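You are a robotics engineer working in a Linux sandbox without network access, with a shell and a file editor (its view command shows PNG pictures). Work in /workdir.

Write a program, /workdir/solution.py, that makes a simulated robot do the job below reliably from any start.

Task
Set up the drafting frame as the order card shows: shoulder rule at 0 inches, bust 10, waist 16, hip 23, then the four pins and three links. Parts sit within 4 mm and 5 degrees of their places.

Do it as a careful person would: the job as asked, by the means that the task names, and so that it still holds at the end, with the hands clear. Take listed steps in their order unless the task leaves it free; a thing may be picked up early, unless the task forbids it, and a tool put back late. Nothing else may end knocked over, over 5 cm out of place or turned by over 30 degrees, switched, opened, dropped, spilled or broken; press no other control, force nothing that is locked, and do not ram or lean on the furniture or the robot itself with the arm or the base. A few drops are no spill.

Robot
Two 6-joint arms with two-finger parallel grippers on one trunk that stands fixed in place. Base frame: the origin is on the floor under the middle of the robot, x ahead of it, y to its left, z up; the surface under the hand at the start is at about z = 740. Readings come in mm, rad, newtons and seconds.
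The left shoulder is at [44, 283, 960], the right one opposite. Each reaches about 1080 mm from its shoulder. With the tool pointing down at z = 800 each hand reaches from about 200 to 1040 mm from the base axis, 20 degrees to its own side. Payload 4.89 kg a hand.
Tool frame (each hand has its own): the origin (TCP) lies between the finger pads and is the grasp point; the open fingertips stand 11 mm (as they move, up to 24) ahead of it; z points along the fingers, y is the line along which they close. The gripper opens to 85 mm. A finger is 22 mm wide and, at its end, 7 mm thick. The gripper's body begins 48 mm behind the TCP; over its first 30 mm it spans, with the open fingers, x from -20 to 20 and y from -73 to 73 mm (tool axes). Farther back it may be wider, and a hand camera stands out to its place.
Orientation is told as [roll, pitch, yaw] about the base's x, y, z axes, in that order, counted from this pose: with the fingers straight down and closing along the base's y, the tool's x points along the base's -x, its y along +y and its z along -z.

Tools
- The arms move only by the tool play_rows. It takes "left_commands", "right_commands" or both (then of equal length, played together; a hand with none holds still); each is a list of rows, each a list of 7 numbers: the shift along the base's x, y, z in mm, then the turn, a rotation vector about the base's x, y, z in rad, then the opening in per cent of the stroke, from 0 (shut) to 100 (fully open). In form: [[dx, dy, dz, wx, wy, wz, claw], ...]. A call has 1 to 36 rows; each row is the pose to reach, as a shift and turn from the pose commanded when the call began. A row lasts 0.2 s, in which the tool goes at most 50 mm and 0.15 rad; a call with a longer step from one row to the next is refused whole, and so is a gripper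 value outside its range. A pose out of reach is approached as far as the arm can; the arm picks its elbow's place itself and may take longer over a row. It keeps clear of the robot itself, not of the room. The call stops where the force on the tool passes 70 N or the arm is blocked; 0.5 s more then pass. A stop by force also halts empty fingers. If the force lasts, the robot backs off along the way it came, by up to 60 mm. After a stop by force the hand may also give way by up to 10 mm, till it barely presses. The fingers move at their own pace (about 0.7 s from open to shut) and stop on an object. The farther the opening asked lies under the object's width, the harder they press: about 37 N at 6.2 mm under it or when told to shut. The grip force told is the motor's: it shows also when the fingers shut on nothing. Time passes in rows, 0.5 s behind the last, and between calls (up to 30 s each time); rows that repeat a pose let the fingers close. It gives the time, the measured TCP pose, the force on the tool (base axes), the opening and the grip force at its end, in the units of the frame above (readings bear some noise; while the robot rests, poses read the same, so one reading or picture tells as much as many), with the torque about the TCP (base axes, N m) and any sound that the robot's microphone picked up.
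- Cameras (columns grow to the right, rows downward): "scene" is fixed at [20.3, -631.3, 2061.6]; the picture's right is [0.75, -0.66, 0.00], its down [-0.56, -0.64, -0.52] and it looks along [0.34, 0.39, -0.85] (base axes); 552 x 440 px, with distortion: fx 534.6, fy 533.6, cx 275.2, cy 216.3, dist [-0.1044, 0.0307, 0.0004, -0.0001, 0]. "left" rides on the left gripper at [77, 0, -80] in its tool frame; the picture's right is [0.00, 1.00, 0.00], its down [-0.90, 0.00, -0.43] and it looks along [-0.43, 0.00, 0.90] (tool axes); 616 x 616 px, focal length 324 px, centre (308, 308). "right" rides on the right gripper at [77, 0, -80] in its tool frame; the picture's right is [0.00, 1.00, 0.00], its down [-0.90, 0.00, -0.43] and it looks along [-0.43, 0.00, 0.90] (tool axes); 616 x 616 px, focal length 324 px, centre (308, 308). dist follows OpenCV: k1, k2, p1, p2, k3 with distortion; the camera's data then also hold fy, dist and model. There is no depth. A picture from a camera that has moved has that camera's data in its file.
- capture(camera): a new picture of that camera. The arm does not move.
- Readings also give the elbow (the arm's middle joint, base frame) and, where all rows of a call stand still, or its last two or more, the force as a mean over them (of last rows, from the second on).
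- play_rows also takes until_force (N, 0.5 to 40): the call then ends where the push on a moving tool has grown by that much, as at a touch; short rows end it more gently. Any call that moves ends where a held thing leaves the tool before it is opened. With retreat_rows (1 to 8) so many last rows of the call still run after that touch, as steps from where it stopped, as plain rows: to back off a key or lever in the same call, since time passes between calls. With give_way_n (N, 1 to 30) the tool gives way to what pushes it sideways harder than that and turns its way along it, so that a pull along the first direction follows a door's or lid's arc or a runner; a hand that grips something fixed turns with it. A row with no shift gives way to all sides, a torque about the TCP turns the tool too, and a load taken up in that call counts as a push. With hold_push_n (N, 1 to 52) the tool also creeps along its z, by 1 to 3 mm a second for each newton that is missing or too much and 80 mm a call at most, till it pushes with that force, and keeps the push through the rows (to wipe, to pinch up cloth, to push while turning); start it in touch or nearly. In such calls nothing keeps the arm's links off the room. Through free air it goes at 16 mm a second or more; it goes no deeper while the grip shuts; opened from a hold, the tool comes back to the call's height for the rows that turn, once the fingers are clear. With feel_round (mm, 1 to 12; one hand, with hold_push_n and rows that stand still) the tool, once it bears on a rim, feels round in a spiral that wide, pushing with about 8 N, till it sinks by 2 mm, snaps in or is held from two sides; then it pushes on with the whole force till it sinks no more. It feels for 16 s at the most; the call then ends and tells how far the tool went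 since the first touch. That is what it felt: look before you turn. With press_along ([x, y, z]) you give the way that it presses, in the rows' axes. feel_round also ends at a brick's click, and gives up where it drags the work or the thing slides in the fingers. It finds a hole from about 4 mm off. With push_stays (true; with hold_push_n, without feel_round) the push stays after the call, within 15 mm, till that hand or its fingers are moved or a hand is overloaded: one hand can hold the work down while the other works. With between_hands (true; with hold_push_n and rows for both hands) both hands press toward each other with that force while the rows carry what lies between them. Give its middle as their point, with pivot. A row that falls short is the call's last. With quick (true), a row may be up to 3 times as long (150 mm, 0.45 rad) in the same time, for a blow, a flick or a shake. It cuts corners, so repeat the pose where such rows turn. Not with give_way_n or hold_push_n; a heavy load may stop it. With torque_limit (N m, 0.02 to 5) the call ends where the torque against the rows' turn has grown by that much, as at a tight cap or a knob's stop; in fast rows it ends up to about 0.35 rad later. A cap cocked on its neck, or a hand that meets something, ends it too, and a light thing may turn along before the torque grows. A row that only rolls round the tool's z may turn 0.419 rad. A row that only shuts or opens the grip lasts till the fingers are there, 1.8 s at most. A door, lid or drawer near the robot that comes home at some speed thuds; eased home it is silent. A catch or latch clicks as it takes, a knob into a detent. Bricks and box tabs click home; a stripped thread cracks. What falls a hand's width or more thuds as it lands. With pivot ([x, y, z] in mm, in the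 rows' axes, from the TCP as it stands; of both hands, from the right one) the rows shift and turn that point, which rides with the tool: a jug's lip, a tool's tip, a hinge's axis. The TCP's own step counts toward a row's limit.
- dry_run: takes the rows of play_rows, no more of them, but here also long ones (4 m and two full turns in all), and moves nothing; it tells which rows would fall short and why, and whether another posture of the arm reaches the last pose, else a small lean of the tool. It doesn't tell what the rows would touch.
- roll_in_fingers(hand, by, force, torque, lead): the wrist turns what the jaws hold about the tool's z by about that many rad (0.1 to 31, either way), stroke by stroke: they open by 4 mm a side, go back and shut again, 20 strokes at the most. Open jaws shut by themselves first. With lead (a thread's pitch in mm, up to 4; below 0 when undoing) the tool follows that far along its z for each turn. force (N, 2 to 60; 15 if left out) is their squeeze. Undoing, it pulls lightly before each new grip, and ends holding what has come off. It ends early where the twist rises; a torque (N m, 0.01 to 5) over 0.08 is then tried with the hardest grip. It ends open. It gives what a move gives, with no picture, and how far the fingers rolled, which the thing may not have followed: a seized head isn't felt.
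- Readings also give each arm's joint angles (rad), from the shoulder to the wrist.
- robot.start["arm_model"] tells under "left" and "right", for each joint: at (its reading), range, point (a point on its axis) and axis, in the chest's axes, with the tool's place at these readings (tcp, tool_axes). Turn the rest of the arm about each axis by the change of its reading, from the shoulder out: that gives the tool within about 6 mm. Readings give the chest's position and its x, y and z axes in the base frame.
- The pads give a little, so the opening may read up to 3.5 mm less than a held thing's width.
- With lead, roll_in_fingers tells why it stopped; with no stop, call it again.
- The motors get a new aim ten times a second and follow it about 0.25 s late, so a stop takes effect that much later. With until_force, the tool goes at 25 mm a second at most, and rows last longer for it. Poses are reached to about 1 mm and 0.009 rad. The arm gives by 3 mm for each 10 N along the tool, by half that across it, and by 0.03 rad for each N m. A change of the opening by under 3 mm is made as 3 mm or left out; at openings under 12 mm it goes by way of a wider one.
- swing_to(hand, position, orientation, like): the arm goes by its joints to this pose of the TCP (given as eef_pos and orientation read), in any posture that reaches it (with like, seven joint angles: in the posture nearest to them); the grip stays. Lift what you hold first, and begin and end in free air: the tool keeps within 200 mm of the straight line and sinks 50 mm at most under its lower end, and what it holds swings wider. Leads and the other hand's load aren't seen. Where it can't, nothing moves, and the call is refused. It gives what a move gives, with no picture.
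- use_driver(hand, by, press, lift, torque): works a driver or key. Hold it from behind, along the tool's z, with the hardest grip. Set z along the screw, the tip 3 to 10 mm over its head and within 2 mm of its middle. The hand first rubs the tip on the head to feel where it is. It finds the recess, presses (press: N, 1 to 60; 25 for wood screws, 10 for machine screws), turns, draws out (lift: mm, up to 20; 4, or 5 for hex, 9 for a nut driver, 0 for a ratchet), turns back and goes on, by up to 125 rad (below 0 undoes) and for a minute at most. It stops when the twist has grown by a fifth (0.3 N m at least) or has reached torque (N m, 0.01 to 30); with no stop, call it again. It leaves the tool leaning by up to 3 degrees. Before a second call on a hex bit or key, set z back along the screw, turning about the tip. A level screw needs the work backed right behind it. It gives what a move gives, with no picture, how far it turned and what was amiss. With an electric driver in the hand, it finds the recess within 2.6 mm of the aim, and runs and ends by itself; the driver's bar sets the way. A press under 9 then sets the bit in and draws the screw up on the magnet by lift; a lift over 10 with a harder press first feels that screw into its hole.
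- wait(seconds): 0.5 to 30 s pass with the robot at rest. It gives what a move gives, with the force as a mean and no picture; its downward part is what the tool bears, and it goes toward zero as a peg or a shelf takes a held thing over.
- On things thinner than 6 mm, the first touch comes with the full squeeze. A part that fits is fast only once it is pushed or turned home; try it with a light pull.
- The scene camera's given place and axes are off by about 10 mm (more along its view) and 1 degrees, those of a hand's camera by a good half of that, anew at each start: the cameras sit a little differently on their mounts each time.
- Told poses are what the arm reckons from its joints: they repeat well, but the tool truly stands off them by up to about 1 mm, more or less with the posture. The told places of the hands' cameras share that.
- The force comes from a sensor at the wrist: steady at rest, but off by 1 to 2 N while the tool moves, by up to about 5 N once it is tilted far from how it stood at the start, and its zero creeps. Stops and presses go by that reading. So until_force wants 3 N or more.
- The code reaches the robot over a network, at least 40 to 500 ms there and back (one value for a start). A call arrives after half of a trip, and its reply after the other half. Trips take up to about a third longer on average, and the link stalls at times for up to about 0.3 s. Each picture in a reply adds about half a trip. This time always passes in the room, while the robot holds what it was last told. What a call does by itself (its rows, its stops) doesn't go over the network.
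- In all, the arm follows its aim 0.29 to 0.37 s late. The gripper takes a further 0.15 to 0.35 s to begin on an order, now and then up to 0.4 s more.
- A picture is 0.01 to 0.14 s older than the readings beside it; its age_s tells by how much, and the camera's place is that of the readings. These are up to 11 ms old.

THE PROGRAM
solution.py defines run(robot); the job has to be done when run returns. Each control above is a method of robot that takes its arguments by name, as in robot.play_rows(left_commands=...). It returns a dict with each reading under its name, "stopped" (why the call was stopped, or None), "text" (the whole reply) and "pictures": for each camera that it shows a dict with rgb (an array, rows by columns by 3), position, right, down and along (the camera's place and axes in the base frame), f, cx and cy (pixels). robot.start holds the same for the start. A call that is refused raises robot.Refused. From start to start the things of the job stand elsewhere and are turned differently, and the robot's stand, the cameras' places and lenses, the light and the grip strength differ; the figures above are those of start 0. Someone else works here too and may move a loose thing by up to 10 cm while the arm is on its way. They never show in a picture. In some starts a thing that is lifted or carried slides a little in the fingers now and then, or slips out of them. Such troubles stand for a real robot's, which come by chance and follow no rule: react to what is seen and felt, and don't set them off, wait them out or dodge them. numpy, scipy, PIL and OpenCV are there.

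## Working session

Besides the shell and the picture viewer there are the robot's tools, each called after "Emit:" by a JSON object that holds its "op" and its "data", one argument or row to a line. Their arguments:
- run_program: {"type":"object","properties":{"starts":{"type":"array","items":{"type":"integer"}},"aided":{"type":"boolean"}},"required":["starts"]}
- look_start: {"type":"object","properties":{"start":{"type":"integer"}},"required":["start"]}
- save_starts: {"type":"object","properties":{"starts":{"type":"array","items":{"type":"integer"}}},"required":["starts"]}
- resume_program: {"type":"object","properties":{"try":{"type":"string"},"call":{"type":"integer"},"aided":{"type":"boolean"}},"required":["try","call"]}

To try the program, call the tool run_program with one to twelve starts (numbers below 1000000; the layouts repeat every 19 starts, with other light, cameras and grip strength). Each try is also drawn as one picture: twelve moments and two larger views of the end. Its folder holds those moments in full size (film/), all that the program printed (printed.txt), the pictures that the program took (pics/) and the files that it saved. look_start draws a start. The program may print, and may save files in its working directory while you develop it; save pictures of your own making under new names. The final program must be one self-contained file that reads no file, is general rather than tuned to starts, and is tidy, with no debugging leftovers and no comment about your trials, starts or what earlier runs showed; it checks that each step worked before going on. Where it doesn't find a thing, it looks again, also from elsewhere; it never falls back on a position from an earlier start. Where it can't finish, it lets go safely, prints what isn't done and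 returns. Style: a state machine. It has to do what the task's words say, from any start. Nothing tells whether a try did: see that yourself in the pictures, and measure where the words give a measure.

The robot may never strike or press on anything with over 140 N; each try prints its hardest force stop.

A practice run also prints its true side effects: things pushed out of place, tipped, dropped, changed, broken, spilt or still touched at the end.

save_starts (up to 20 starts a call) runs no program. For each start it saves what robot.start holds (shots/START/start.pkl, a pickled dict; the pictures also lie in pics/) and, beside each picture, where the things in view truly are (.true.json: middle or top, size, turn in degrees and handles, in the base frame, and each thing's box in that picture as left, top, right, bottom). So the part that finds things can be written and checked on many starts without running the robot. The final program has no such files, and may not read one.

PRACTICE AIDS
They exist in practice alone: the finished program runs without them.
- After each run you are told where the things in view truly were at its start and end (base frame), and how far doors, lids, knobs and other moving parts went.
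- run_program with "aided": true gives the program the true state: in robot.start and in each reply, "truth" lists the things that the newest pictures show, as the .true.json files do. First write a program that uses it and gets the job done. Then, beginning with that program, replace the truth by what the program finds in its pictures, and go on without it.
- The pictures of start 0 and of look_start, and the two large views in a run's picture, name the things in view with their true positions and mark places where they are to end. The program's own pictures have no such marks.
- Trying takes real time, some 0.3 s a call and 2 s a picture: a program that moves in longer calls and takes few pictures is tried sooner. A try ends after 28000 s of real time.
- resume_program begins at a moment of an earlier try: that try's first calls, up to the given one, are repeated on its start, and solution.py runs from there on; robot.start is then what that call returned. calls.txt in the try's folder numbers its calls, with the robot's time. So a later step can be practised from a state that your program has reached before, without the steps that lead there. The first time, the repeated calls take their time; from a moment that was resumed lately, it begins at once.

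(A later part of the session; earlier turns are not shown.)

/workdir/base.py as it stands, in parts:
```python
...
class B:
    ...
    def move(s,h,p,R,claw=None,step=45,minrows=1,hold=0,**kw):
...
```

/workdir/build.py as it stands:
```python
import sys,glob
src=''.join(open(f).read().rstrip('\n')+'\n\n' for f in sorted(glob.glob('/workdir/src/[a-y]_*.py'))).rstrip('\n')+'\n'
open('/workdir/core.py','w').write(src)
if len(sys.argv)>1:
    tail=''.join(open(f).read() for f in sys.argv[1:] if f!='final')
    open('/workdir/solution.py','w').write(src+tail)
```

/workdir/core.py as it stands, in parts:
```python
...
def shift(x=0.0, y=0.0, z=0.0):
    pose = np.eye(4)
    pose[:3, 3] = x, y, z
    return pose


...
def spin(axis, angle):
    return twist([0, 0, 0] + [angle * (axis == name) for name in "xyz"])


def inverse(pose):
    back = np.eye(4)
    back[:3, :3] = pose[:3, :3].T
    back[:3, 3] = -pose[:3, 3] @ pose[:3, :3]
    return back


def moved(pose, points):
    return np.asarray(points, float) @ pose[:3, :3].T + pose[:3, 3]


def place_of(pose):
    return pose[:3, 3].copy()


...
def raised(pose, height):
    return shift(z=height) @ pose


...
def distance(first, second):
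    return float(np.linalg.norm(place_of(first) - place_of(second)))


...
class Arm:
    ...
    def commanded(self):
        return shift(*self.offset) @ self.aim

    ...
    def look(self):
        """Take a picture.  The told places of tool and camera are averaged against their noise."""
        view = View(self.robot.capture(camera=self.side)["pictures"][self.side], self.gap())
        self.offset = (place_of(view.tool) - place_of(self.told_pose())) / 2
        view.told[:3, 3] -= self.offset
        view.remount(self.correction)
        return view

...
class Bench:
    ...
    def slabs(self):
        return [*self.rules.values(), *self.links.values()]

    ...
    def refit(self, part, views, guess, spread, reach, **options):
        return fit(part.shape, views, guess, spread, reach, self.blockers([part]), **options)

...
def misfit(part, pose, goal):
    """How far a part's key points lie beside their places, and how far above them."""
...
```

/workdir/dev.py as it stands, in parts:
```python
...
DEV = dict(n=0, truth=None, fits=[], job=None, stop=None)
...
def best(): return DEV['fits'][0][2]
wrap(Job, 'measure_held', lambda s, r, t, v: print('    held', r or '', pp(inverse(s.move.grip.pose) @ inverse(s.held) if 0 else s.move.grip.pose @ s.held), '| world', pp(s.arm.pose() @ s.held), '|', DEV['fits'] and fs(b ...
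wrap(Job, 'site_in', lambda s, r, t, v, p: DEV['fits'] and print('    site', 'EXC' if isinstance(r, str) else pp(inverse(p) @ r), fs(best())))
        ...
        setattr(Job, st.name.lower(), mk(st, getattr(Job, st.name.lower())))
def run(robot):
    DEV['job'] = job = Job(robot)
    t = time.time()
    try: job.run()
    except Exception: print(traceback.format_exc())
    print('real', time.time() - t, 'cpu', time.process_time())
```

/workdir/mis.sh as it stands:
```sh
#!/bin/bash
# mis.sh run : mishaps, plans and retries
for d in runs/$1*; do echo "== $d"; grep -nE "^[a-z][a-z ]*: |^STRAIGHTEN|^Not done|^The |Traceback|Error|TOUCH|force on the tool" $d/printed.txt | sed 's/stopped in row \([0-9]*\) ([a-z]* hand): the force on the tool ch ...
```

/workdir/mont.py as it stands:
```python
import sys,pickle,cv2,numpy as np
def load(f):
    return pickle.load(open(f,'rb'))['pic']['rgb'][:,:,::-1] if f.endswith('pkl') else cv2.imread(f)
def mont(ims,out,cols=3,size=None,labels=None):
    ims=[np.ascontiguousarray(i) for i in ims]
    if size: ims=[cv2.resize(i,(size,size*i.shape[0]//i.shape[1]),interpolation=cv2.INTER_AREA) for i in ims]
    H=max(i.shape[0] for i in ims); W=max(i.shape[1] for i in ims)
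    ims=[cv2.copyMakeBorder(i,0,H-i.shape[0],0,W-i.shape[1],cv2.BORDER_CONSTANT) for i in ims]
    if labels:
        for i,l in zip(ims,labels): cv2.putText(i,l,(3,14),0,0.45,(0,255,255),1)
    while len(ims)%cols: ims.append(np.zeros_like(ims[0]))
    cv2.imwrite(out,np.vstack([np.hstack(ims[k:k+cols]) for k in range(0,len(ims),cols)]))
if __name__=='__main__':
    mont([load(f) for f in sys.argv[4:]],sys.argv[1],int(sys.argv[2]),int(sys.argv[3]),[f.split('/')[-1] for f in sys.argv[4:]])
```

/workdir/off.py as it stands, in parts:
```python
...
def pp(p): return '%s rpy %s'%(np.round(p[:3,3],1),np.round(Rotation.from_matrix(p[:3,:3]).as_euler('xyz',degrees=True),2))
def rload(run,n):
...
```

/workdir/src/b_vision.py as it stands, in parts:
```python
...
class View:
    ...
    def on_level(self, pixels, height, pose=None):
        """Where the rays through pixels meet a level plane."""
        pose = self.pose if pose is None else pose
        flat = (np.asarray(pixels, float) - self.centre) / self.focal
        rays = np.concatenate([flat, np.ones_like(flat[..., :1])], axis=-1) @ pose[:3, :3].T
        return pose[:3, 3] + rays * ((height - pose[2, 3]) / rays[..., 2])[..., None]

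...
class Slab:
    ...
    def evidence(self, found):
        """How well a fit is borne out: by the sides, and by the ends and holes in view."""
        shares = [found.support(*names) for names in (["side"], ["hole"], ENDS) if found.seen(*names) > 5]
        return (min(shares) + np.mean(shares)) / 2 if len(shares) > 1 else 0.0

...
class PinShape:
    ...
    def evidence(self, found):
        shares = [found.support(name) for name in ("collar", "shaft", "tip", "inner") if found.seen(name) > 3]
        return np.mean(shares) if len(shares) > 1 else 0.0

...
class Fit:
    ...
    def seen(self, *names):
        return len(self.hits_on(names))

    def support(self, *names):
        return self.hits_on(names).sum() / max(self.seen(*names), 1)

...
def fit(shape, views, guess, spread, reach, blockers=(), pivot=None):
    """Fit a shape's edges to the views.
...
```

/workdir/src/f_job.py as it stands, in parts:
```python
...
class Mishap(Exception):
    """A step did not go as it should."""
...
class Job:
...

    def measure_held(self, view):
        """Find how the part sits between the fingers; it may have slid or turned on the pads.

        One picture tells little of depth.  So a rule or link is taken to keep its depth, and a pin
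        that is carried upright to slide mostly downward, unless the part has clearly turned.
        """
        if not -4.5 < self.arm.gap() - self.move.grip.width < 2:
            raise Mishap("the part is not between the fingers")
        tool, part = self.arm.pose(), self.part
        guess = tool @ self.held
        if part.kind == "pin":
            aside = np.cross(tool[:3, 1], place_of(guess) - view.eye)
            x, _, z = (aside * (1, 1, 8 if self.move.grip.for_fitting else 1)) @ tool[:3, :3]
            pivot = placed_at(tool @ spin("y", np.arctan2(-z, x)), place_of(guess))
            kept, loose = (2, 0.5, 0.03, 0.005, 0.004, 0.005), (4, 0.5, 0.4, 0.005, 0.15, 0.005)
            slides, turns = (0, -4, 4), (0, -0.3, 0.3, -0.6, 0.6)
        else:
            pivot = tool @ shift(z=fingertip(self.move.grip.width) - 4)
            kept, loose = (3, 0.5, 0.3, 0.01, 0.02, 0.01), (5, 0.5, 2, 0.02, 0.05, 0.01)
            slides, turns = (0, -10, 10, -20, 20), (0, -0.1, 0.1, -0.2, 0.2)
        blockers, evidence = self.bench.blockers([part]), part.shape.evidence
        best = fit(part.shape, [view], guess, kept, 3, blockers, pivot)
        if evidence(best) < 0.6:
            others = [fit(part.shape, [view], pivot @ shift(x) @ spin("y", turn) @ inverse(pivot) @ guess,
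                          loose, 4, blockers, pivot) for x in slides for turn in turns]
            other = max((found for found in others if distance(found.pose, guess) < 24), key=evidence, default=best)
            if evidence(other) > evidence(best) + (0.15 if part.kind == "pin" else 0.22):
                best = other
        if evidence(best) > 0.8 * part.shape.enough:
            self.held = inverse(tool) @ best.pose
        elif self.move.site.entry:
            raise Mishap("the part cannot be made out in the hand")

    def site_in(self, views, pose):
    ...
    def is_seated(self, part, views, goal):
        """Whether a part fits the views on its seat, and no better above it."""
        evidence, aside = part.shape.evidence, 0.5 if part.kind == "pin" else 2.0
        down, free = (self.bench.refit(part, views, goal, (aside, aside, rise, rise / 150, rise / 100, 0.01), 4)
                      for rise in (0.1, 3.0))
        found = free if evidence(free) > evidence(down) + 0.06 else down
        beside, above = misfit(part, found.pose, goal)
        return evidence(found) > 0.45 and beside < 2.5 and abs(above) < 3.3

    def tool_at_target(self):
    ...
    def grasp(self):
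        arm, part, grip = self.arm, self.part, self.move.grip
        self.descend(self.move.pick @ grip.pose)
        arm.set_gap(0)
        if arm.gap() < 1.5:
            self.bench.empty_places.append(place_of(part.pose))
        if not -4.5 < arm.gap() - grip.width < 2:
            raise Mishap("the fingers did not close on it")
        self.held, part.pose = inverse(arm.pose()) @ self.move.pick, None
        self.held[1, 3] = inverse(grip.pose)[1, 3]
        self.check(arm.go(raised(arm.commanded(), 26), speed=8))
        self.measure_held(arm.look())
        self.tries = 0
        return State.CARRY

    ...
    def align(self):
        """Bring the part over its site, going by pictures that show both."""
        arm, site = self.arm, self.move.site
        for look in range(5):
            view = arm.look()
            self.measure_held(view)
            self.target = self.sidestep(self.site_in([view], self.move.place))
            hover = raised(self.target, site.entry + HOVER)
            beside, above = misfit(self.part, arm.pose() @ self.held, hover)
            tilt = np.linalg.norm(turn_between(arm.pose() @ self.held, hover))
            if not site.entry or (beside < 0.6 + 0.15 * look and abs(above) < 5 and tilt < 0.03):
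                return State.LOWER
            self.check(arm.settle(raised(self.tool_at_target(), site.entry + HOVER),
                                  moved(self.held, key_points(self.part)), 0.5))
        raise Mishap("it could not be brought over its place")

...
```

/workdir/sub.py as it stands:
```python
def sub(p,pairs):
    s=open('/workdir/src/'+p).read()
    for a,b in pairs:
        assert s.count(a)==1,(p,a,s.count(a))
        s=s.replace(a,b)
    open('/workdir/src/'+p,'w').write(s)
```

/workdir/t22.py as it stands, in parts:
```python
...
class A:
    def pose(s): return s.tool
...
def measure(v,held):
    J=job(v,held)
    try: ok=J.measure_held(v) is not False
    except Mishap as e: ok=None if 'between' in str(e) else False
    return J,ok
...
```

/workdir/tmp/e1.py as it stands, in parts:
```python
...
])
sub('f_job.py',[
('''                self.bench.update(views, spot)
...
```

View /workdir/tmp/m.png

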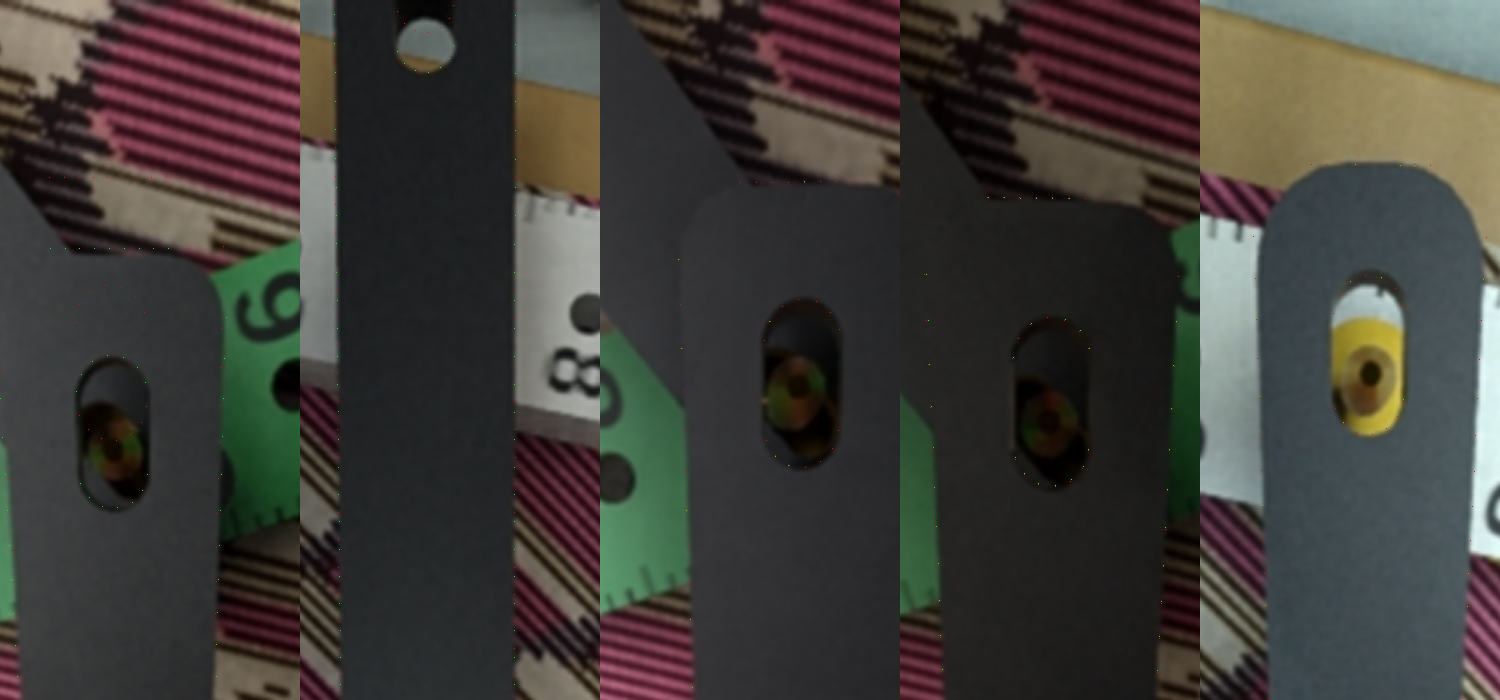

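```bash
cd /workdir && cat > tmp/e2.py <<'E'
from sub import sub
sub('f_job.py',[
('''        """Find how the part sits between the fingers; it may have slid or turned on the pads.

        One picture tells little of depth.  So a rule or link is taken to keep its depth, and a pin
        that is carried upright to slide mostly downward, unless the part has clearly turned.
        """''','''        """Find how the part sits between the fingers, and tell whether the view shows it well.

        One picture tells little of depth.  So a rule or link is taken to keep its depth, and a pin
        that is carried upright to slide mostly downward, unless the part has clearly turned.
        """'''),
('''            slides, turns = (0, -4, 4), (0, -0.3, 0.3, -0.6, 0.6)
''','''            slides, turns, margin = (0, -4, 4), (0, -0.3, 0.3, -0.6, 0.6), 0.15
'''),
('''            slides, turns = (0, -10, 10, -20, 20), (0, -0.1, 0.1, -0.2, 0.2)
''','''            slides, turns, margin = range(-18, 19, 6), (0, -0.1, 0.1, -0.2, 0.2), 0.18
'''),
('''        if evidence(best) < 0.6:
            others = [fit(part.shape, [view], pivot @ shift(x) @ spin("y", turn) @ inverse(pivot) @ guess,
                          loose, 4, blockers, pivot) for x in slides for turn in turns]
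            other = max((found for found in others if distance(found.pose, guess) < 24), key=evidence, default=best)
            if evidence(other) > evidence(best) + (0.15 if part.kind == "pin" else 0.22):
                best = other
        if evidence(best) > 0.8 * part.shape.enough:
            self.held = inverse(tool) @ best.pose
        elif self.move.site.entry:
            raise Mishap("the part cannot be made out in the hand")
''','''        for doubtful, spread, angles, gain in ((0.8, kept, [0], 0.08), (0.62, loose, turns, margin)):
            if evidence(best) < doubtful:
                other = max((fit(part.shape, [view], pivot @ shift(x) @ spin("y", turn) @ inverse(pivot) @ guess,
                                 spread, 4, blockers, pivot) for x in slides for turn in angles), key=evidence)
                if evidence(other) > evidence(best) + gain and distance(other.pose, guess) < 24:
                    best = other
        plain = evidence(best) > 0.8 * part.shape.enough
        if plain:
            self.held = inverse(tool) @ best.pose
        return plain
'''),
('''            view = arm.look()
            self.measure_held(view)
            self.target''','''            view = arm.look()
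            if not self.measure_held(view) and site.entry:
                raise Mishap("the part cannot be made out in the hand")
            self.target'''),
('''        self.measure_held(arm.look())
        self.tries = 0
''','''        if not self.measure_held(arm.look()) and part.kind != "pin":
            raise Mishap("the part cannot be made out in the hand")
        self.tries = 0
'''),
])
E
python3 -c "exec(open('tmp/e2.py').read())" && python3 build.py; (python3 t22.py pin 009 010 > tmp/a.out 2>&1 &); python3 t22.py link 009 010; sleep 45; cat tmp/a.out
```

```text
009_start10 98~(5,-6)[1 3]
009_start2 
009_start3 
009_start4 
009_start5 85~(8,0)[3 4]
009_start6 
009_start7 84~(-7,-4)[1 3] 85~(11,-3)[1 3]
009_start8 
010_start11 
010_start12 161~(4,-5)[4 8] 162~(-9,-5)[4 7] 164~(11,0)[5 8] 165A:[-7 1 0] 166A:[-3 0 2] 172~(3,7)[1 4]
010_start13 96~(3,0)[8 10] 111~(7,7)[2 4]
010_start14 92~(-10,7)[1 3] 98~(7,3)[2 3] 104~(-5,4)[3 3]
010_start15 
010_start16 89~(-8,4)[0 3]
010_start17 121G:[-2 0 6] 122A:[-1 -1 6]
010_start18 
[285.   4. 124.  14.] 30.10288953781128
009_start10 50~(-4,0)[5] 55~(4,1)[5] 61~(4,-7)[6] 62~(-2,3)[3] 67~(5,0)[3] 77~(-4,0)[6] 82~(-3,7)[3] 88~(3,-5)[5] 89~(4,-3)[5]
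009_start2 49~(-5,0)[5] 50~(4,-0)[3] 55~(3,-1)[4] 56~(-3,2)[3] 62~(-4,0)[3] 67~(-5,-0)[3] 72~(2,-0)[3] 77~(3,-6)[3] 80~(5,-0)[3] 91~(-5,-0)[3] 92~(-4,0)[3] 97~(3,4)[5] 98~(-4,0)[5]
009_start3 51~(-4,0)[4] 52~(2,3)[3] 57~(5,-7)[3] 58~(-5,6)[6] 66~(-5,0)[3] 73~(5,-3)[6] 74~(-3,6)[4] 84~(4,0)[3] 94~(-4,6)[5] 95~(-5,-0)[7]
009_start4 53~(3,0)[3] 54~(-3,-4)[4] 59~(-3,-5)[5] 64~(4,0)[4] 69~(4,-3)[5]
009_start5 51~(-4,0)[5] 52~(3,1)[3] 57~(-5,-5)[6] 58~(5,-0)[6] 63~(3,5)[4] 64~(-3,-0)[4] 69~(-3,3)[3] 70~(2,5)[4]
009_start6 52~(-3,-0)[4] 53~(-5,0)[6] 58~(-3,0)[4] 59~(4,-2)[5] 64~(3,-4)[4] 69~(-4,2)[5] 70~(5,3)[6]
009_start7 51~(-4,-5)[5] 56~(5,0)[5] 57~(3,0)[3] 62~(2,7)[4] 63~(-2,4)[3] 68~(4,-2)[3] 69~(4,-0)[3] 74~(4,6)[5] 75~(-3,0)[5]
009_start8 53~(-3,-0)[4] 58~(2,-1)[3] 63~(3,6)[5] 64~(-5,-5)[8] 75~(-3,3)[4]
010_start11 56~(-4,0)[5] 57~(-4,-0)[5] 62~(3,7)[5] 67~(5,0)[5] 68~(4,0)[5] 73~(5,-6)[4] 84~(4,-0)[4]
010_start12 52~(-5,-0)[7] 53~(4,4)[6] 58~(4,-0)[5] 59~(-3,0)[5] 64~(3,-0)[4] 65~(-5,-5)[7] 70~(-4,7)[5] 71~(-3,7)[4] 72~(4,3)[5] 83~(2,-1)[3] 84~(3,-0)[4] 98~(-4,4)[5] 99~(4,-6)[5]
010_start13 61~(4,7)[6] 66~(-3,-0)[4] 72~(4,-0)[3] 77~(5,0)[5]
010_start14 48~(-5,-0)[7] 53~(-3,-4)[5] 58~(3,-2)[3] 59~(3,0)[3] 65~(-4,-4)[3] 70~(2,3)[3] 71~(-4,2)[5] 77~(5,0)[3] 82~(-4,0)[5]
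010_start15 44~(3,0)[4] 45~(-3,-4)[5] 50~(4,-0)[5] 61~(3,-0)[4] 66~(4,0)[5] 67~(-2,-2)[3]
010_start16 50~(3,-6)[4] 55~(-5,-0)[7] 56~(-4,-1)[7] 61~(-4,0)[4] 62~(4,3)[5] 67~(-4,-4)[7] 80~(3,5)[4]
010_start17 53~(-4,0)[4] 54~(5,1)[5] 59~(5,4)[6] 60~(-4,-2)[5] 65~(-3,4)[3] 71~(-4,-5)[3] 73~(4,3)[3] 78~(3,-3)[5] 79~(-4,0)[6]
010_start18 51~(-5,0)[5] 56~(-5,-0)[7] 57~(3,-0)[3] 62~(-5,2)[6] 63~(-4,0)[5] 74~(5,-6)[6]
[338.   0. 154. 127.] 21.218935251235962
```

```bash
cd /workdir && cat > tmp/e3.py <<'E'
from sub import sub
sub('f_job.py',[
('''    def measure_held(self, view):
        """Find how the part sits between the fingers, and tell whether the view shows it well.
''','''    def measure_held(self, view, needed):
        """Find how the part sits between the fingers; it may have slid or turned on the pads.
'''),
('''        plain = evidence(best) > 0.8 * part.shape.enough
        if plain:
            self.held = inverse(tool) @ best.pose
        return plain
''','''        if evidence(best) > 0.8 * part.shape.enough:
            self.held = inverse(tool) @ best.pose
        elif needed and self.move.site.entry:
            raise Mishap("the part cannot be made out in the hand")
'''),
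('''            if not self.measure_held(view) and site.entry:
                raise Mishap("the part cannot be made out in the hand")
''','''            self.measure_held(view, needed=True)
'''),
('''        if not self.measure_held(arm.look()) and part.kind != "pin":
            raise Mishap("the part cannot be made out in the hand")
''','''        self.measure_held(arm.look(), needed=part.kind != "pin")
'''),
('''        view = arm.look()
        self.measure_held(view)
''','''        view = arm.look()
        self.measure_held(view, needed=False)
'''),
])
E
python3 -c "exec(open('tmp/e3.py').read())" && sed -i 's/J.measure_held(v) is not False/J.measure_held(v,True) is not False/' t22.py && python3 build.py && cat > t24.py <<'E'
# is_seated benchmark on saved INSPECT/VERIFY views, with false seats
from off import *
import sys,re
for run in sorted(sum((glob.glob('runs/'+a+'*') for a in sys.argv[1:]),[])):
    ns=[int(f[-7:-4]) for f in sorted(glob.glob(run+'/v*.pkl')) if pickle.load(open(f,'rb'))['state']=='INSPECT']
    txt=open(run+'/printed.txt').read(); out=[]
    for n in ns:
        if not re.search(r'\[view %d \w+\]\n   \[view %d '%(n,n+1),txt): continue
        vs=[rload(run,n),rload(run,n+1)]; B=vs[0].B; J=Job.__new__(Job); J.bench=B
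        side=np.sign(moved(inverse(B.board.pose),vs[0].on_level(vs[0].centre,760))[1])
        s=''
        for p in B.slabs()+B.pins:
            if not p.placed or side*moved(inverse(B.board.pose),place_of(p.pose))[1]<0: continue
            if p.kind=='pin' and any(l.placed for l in B.links.values()): continue
            ev=[]; r=B.refit
            def f(*a,**k):
                F=r(*a,**k); ev.append(p.shape.evidence(F)); return F
            B.refit=f
            ok=J.is_seated(p,vs,p.pose); e=max(ev)
            wrong=[J.is_seated(p,vs,raised(p.pose,-9)),J.is_seated(p,vs,p.pose@shift(10)),J.is_seated(p,vs,p.pose@shift(y=6))]
            del B.refit
            s+='%s%s%.2f%s '%(p.name[:2] if p.kind!='rule' else 'r','' if ok else '!NO',e,''.join('!'+'zxy'[i] for i,w in enumerate(wrong) if w)) if p.kind!='rule' or not ok or any(wrong) else ''
        out.append('%d[%s]'%(n,s))
    print(run[5:],' '.join(out),flush=True)
E
(python3 t24.py 009 > tmp/a.out 2>&1 &); python3 t24.py 010; sleep 8; cat tmp/a.out; python3 t15.py 1 3 9 11 12 13 15 16 17 | grep -oE "^[0-9]+|lol.*"|paste - -
```

```text
010_start11 87[pi0.83!z pi0.93 ] 89[pi0.93!z!y pi0.92!z ] 117[me0.71 sh0.76!x ] 120[lo0.82!x ]
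010_start12 102[pi0.93 pi!NO0.98 ] 105[pi0.85!z pi0.96!z ] 200[me0.69 sh0.66 ] 202[lo0.77 ]
010_start13 80[pi0.97 pi0.92!z ] 82[pi0.95!z pi0.90!z ] 155[me0.69 sh0.73 ] 157[r0.98!z lo0.77 ]
010_start14 85[pi0.98!z pi0.96 ] 87[pi0.80!z pi0.93!z ] 107[me0.71 sh0.68 ] 109[lo0.81 ]
010_start15 70[pi0.92 pi0.98!z ] 72[pi0.81!z pi0.78!z ] 95[me0.73 sh0.70 ] 97[lo0.78 ]
010_start16 83[pi0.87!z pi0.95 ] 85[pi0.75 pi0.78!z ] 109[me0.75 sh0.77!x ] 111[lo0.72 ]
010_start17 82[pi0.82 pi0.90 ] 84[pi0.86!z!y pi0.82!z ] 160[me0.56 sh0.64 ] 162[lo0.73 ]
010_start18 77[pi0.96!z pi0.96!z ] 79[pi0.95!z pi0.99!z!y ] 97[me0.74 sh0.69 ] 99[lo0.76 ]
009_start10 92[r0.96!y pi0.94 pi0.97!z ] 94[r1.00!z pi0.80!z pi0.84!y ] 114[me0.63 sh0.71 ] 117[lo0.75 ]
009_start2 101[pi0.95!z pi0.97 ] 103[pi0.85!z!y pi0.85!z ] 124[me0.62!x sh0.72 ] 126[lo0.79 ]
009_start3 98[r0.97!y pi0.94 pi0.88!z ] 100[pi0.64 pi0.69!z ] 138[me0.67 sh0.67 ] 141[lo0.77 ]
009_start4 72[pi0.92 pi0.96!z ] 74[pi0.87!z pi0.97!z!x!y ] 91[me0.56 sh0.62 ] 94[lo0.70 ]
009_start5 73[pi0.97 pi0.91!z ] 75[pi0.84!z pi0.96!z ] 100[me0.70 sh0.67 ] 103[lo0.79 ]
009_start6 73[pi0.93!z pi0.95 ] 75[pi0.80!z pi0.97!z!y ] 94[me0.64 sh0.65 ] 97[lo0.70 ]
009_start7 78[r0.94!y pi0.92 pi0.94 ] 80[r0.99!z pi0.89!z pi0.75!z ] 108[me0.64 sh0.72 ] 111[lo0.75 ]
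009_start8 78[r0.97!y pi1.00!z pi0.95!z ] 80[pi0.96!z pi0.77!z ] 99[me0.63 sh0.71 ] 102[r0.97!z lo0.66 ]
1	lol:l2.1(0s) mel:r1.5(0s) shl:r0.5(0s)
3	lol:r7.0(0s)>l0.5(0s) mel:r0.5(0s) shl:r0.5(0s)
9	lol:r7.1(0s)>l0.5(0s) mel:r0.5(0s) shl:r1.5(0s)
11	lol:r8.3(0s)>l1.6(0s) mel:r0.8(0s) shl:r1.6(0s)
12	lol:r7.1(0s)>l0.6(0s) mel:r0.5(0s) shl:r1.0(0s)
13	lol:r8.1(0s)>l0.5(0s) mel:r0.5(0s) shl:r0.5(0s)
15	lol:r7.1(0s)>l0.7(0s) mel:r0.5(0s) shl:r1.1(0s)
16	lol:r7.1(0s)>l0.6(0s) mel:r0.5(0s) shl:r1.9(0s)
17	lol:r7.0(0s)>l0.5(0s) mel:r0.5(0s) shl:r0.5(0s)
```

```bash
cd /workdir && cat > t25.py <<'E'
from off import *
import sys
def fs(F): return ' '.join('%s:%d/%.2f' % (n, F.seen(n), F.support(n)) for n in np.unique(F.names))
for a in sys.argv[1:]:
    run,n,kind,dx,dy,dz=a.split(':'); n=int(n)
    vs=[rload(run,n),rload(run,n+1)]; B=vs[0].B; J=Job.__new__(Job); J.bench=B
    side=np.sign(moved(inverse(B.board.pose),vs[0].on_level(vs[0].centre,760))[1]); print(a)
    for p in B.slabs()+B.pins:
        if not p.placed or p.kind!=kind or side*moved(inverse(B.board.pose),place_of(p.pose))[1]<0: continue
        r=B.refit
        def f(*a,**k):
            F=r(*a,**k); print('    ',p.name,pp(inverse(p.pose)@F.pose),fs(F),'%.2f'%p.shape.evidence(F)); return F
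        B.refit=f
        print('  ',J.is_seated(p,vs,p.pose@shift(float(dx),float(dy),float(dz)))); del B.refit
E
python3 t25.py 009_start8:78:rule:0:6:0 009_start7:80:rule:0:0:-9 010_start12:102:pin:0:0:0 010_start18:79:pin:0:0:-9 009_start4:74:pin:10:0:0
```

```text
009_start8:78:rule:0:6:0
     waist rule [-0.3  2.4  0. ] rpy [-0.   -0.02 -0.98] far end:28/1.00 hole:154/0.60 side:247/0.31 0.47
     waist rule [-0.4  1.8 -2.9] rpy [-0.06 -1.22 -0.73] far end:28/1.00 hole:154/0.60 side:252/0.39 0.53
   True
     hip rule [-0.2  5.2 -0. ] rpy [ 0.    0.   -0.01] far end:14/0.86 hole:157/0.03 side:138/0.26 0.20
     hip rule [-0.1  4.9 -0.4] rpy [-0.01 -0.04  0.05] far end:14/0.86 hole:157/0.02 side:138/0.25 0.20
   False
009_start7:80:rule:0:0:-9
     shoulder rule [ 1.2  2.8 -9. ] rpy [ 0.   -0.01  0.2 ] far end:28/0.50 hole:161/0.33 side:157/0.66 0.41
     shoulder rule [ 0.1  1.1 -3.7] rpy [ 0.5  -1.05 -0.11] far end:28/1.00 hole:160/0.75 side:158/0.85 0.81
   True
     bust rule [ 0.9 -2.6 -9. ] rpy [-0.   -0.01  0.27] far end:22/0.64 hole:168/0.22 side:161/0.48 0.33
     bust rule [  1.   -3.4 -12.9] rpy [ 0.01 -4.56  1.46] far end:21/1.00 hole:168/0.39 near end:14/0.14 side:163/0.49 0.45
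   False
010_start12:102:pin:0:0:0
     pin [-1.  -0.2 -0.1] rpy [ 0.   -0.    0.01] collar:68/0.85 inner:54/0.83 shaft:9/0.78 tip:4/1.00 0.87
     pin [-0.9 -0.1 -1.9] rpy [-0.62 -0.33  0.01] collar:32/0.97 inner:52/1.00 shaft:8/0.75 tip:4/1.00 0.93
   True
     pin [-1.  1. -0.] rpy [-0. -0.  0.] collar:58/0.66 inner:51/0.73 shaft:15/1.00 tip:5/0.40 0.70
     pin [-0.2  0.2 -3.5] rpy [-0.03 -0.16 -0.01] collar:30/1.00 inner:50/0.92 shaft:14/1.00 tip:6/1.00 0.98
   False
010_start18:79:pin:0:0:-9
     pin [ 0.2 -0.3 -9. ] rpy [ 0. -0.  0.] collar:24/0.58 inner:56/0.62 shaft:20/0.75 tip:11/0.36 0.58
     pin [  0.3   0.2 -10.2] rpy [-0.06  0.54 -0.01] collar:24/0.50 inner:57/0.63 shaft:19/0.89 tip:12/0.42 0.61
   True
     pin [ 1.4 -0.7 -9. ] rpy [-0.    0.   -0.01] collar:25/0.52 inner:51/0.61 shaft:10/1.00 tip:6/0.33 0.62
     pin [  0.3   0.1 -11.1] rpy [0.52 1.05 0.  ] collar:22/0.36 inner:52/0.65 shaft:12/1.00 tip:6/0.33 0.59
   True
009_start4:74:pin:10:0:0
     pin [10.1  0.3 -0. ] rpy [-0. -0.  0.] collar:58/0.33 inner:57/0.25 shaft:22/0.00 tip:12/0.00 0.14
     pin [ 9.5  0.2 -1.9] rpy [ 0.25 -1.49 -0.  ] collar:39/0.21 inner:57/0.32 shaft:21/0.10 tip:12/0.00 0.15
   False
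     pin [ 8.9 -0.8 -0. ] rpy [ 0. -0.  0.] collar:49/0.22 inner:36/0.33 shaft:1/1.00 0.28
     pin [10.4  0.1  0.8] rpy [ 0.23  1.94 -0.  ] collar:49/0.27 inner:31/0.16 shaft:4/1.00 0.48
   True
```

```bash
cd /workdir && cat > tmp/e4.py <<'E'
from sub import sub
sub('f_job.py',[
('''        down, free = (self.bench.refit(part, views, goal, (aside, aside, rise, rise / 150, rise / 100, 0.01), 4)
                      for rise in (0.1, 3.0))
        found = free if evidence(free) > evidence(down) + 0.06 else down
        beside, above = misfit(part, found.pose, goal)
        return evidence(found) > 0.45 and beside < 2.5 and abs(above) < 3.3
''','''        down, *others = (self.bench.refit(part, views, raised(goal, height),
                                          (aside, aside, rise, rise / 150, rise / 100, 0.01), 4)
                         for height, rise in ((0, 0.1), (0, 3.0), (9, 3.0)))
        other = max(others, key=evidence)
        found = other if evidence(other) > evidence(down) + 0.06 else down
        beside, above = misfit(part, found.pose, goal)
        return evidence(found) > (0.55 if part.kind == "pin" else 0.45) and beside < 2.5 and abs(above) < 4.5
'''),
])
E
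python3 -c "exec(open('tmp/e4.py').read())" && python3 build.py && cat > t26.py <<'E'
# is_seated on first VERIFY views
from off import *
import sys,re
for run in sorted(sum((glob.glob('runs/'+a+'*') for a in sys.argv[1:]),[])):
    txt=open(run+'/printed.txt').read(); out=[]
    for m in re.finditer(r'VERIFY ([a-z ]+) t=\d+\n   \[view (\d+) \w+\]\n    site',txt):
        n=int(m.group(2)); v=rload(run,n); B=v.B; J=Job.__new__(Job); J.bench=B; goal=v.d['target']
        p=min([t for t in B.slabs()+B.pins if t.pose is not None and t.name==v.d['part']],key=lambda t:distance(t.pose,goal))
        ev=[]; r=B.refit
        def f(*a,**k):
            F=r(*a,**k); ev.append(p.shape.evidence(F)); return F
        B.refit=f
        ok=J.is_seated(p,[v],goal); e=max(ev)
        out.append('%s%s%s'%(p.kind[0],'%d'%(10*e) if ok else '!NO%d(%s)'%(n,np.round(ev,2)),'z' if J.is_seated(p,[v],raised(goal,-9)) else ''))
    print(run[5:],' '.join(out),flush=True)
E
(python3 t26.py 009 010 > tmp/a.out 2>&1 &); python3 t24.py 010 009 | grep -oE "^\S+|\S*!\S*" | tr '\n' ' '; sleep 2; echo; cat tmp/a.out
```

```text
009_start10 92[r0.96!y pi0.84!y 009_start2 124[me0.64!x 009_start3 98[r0.97!y 100[pi0.64!z 009_start4 72[r0.96!y pi0.97!y 009_start5 009_start6 73[r0.96!y 009_start7 78[r0.94!y 009_start8 78[r0.97!y pi1.00!z 010_start11 sh0.76!x 120[lo0.82!x 010_start12 010_start13 010_start14 010_start15 010_start16 sh0.77!x 010_start17 010_start18 
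009_start10 r10 r9 r9 r9 p9 p8 p9 p9 p9z p8 l8 l7 l6
009_start2 r10 r10 r9 r9 p9 p8 p9 p9 p8 p9 l7 l7 l5
009_start3 r9 r9 r9 r9 p9 p9 p9z p9 p8z p8 l7 l7 l5
009_start4 r10 r10 r9 r9 p9 p10 p9 p8 l7 l7 l6
009_start5 r10 r9 r9 r9 p9 p9 p9 p8 l6 l7 l5
009_start6 r9 r9 r9 r9 p9 p10 p9 p9 l7 l7 l5
009_start7 r10 r9 r9 r9 p9 p8 p8 p9 p8 l6 l7 l5
009_start8 r10 r9 r9 r9 p9 p8 p9 p9z p9 l7 l7 l5
010_start11 r10 r9 r9 r9 p9 p10 p9 p9 p8z p9 l6 l7 l6
010_start12 r9 r9 r9 r9 p9 p8 p9 p9 p8z p9 p!NO91([0.77 0.88 0.75])z p9 l7 l7 l6
010_start13 r10 r9 r9 r9 p9 p9 p9 p9z p8 l7 l7 l5
010_start14 r10 r9 r9 r9 p9 p9 p9 p9z p9 p9z p8 l7 l7 l6
010_start15 r9 r9 r9 r9 p9 p9 p9 p9 p8 l6 l7 l6
010_start16 r9 r9 r9 r9 p9 p9 p9 p9 p9z p8 l4 l6 l6
010_start17 r10 r9 r9 r10 p9 p9 p9 p9 p9 l7 l6 l6
010_start18 r10 r10 r9 r9 p9 p9 p9 p9z p8 l7 l7 l6
```

```bash
cd /workdir && python3 - <<'E'
s=open('dev.py').read()
s=s.replace('''def run(robot):
    DEV['job'] = job = Job(robot)
    t = time.time()
    try: job.run()
    except Exception: print(traceback.format_exc())
    print('real', time.time() - t, 'cpu', time.process_time())
''','''def run(robot):
    import contextlib, re
    t = time.time()
    with open('log.txt', 'w', buffering=1) as f, contextlib.redirect_stdout(f):
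        DEV['job'] = job = Job(robot)
        try: job.run()
        except Exception: print(traceback.format_exc())
        print('real', time.time() - t, 'cpu', time.process_time())
    for line in open('log.txt'):
        if re.match(r'[a-z][a-z ]*: |Not done|The |Traceback|\\w*Error', line): print(re.sub(r'stopped in row \\d+ |; the commanded.*', '', line.strip())[:90])
''')
s=s.replace("lambda s, r, t, v: print('    held'","lambda s, r, t, v, *a: print('    held'")
open('dev.py','w').write(s)
s=open('mis.sh').read()
s=s.replace('do echo "== $d";','do [ -f $d/log.txt ] && cp $d/log.txt $d/printed.txt; echo "== $d";')
s=s.replace('$d/printed.txt | sed',"$d/printed.txt | awk '!(/force on the tool changed/ && /until_force/) || /gap 20.0/ && 0 || !/err \\[[^]]* [0-5]\\.[0-9]?\\]/' | sed")
open('mis.sh','w').write(s)
E
python3 build.py dev.py && ./mis.sh 010_start14; du -sh runs; df -h . | tail -1
```

```text
== runs/010_start14
340: play n=8 {'until_force': 6} -> TOUCH8 t=343 tcp [ 538. -467.5 777.7] err [-0.5 0.1 4. ] [ 1. -0. -3.] F [0.5 0.7 2. ] gap 16.0
660:The drafting frame is set up.
3.4G	runs
/dev/vda        252G  4.9G   77G   6% /
```

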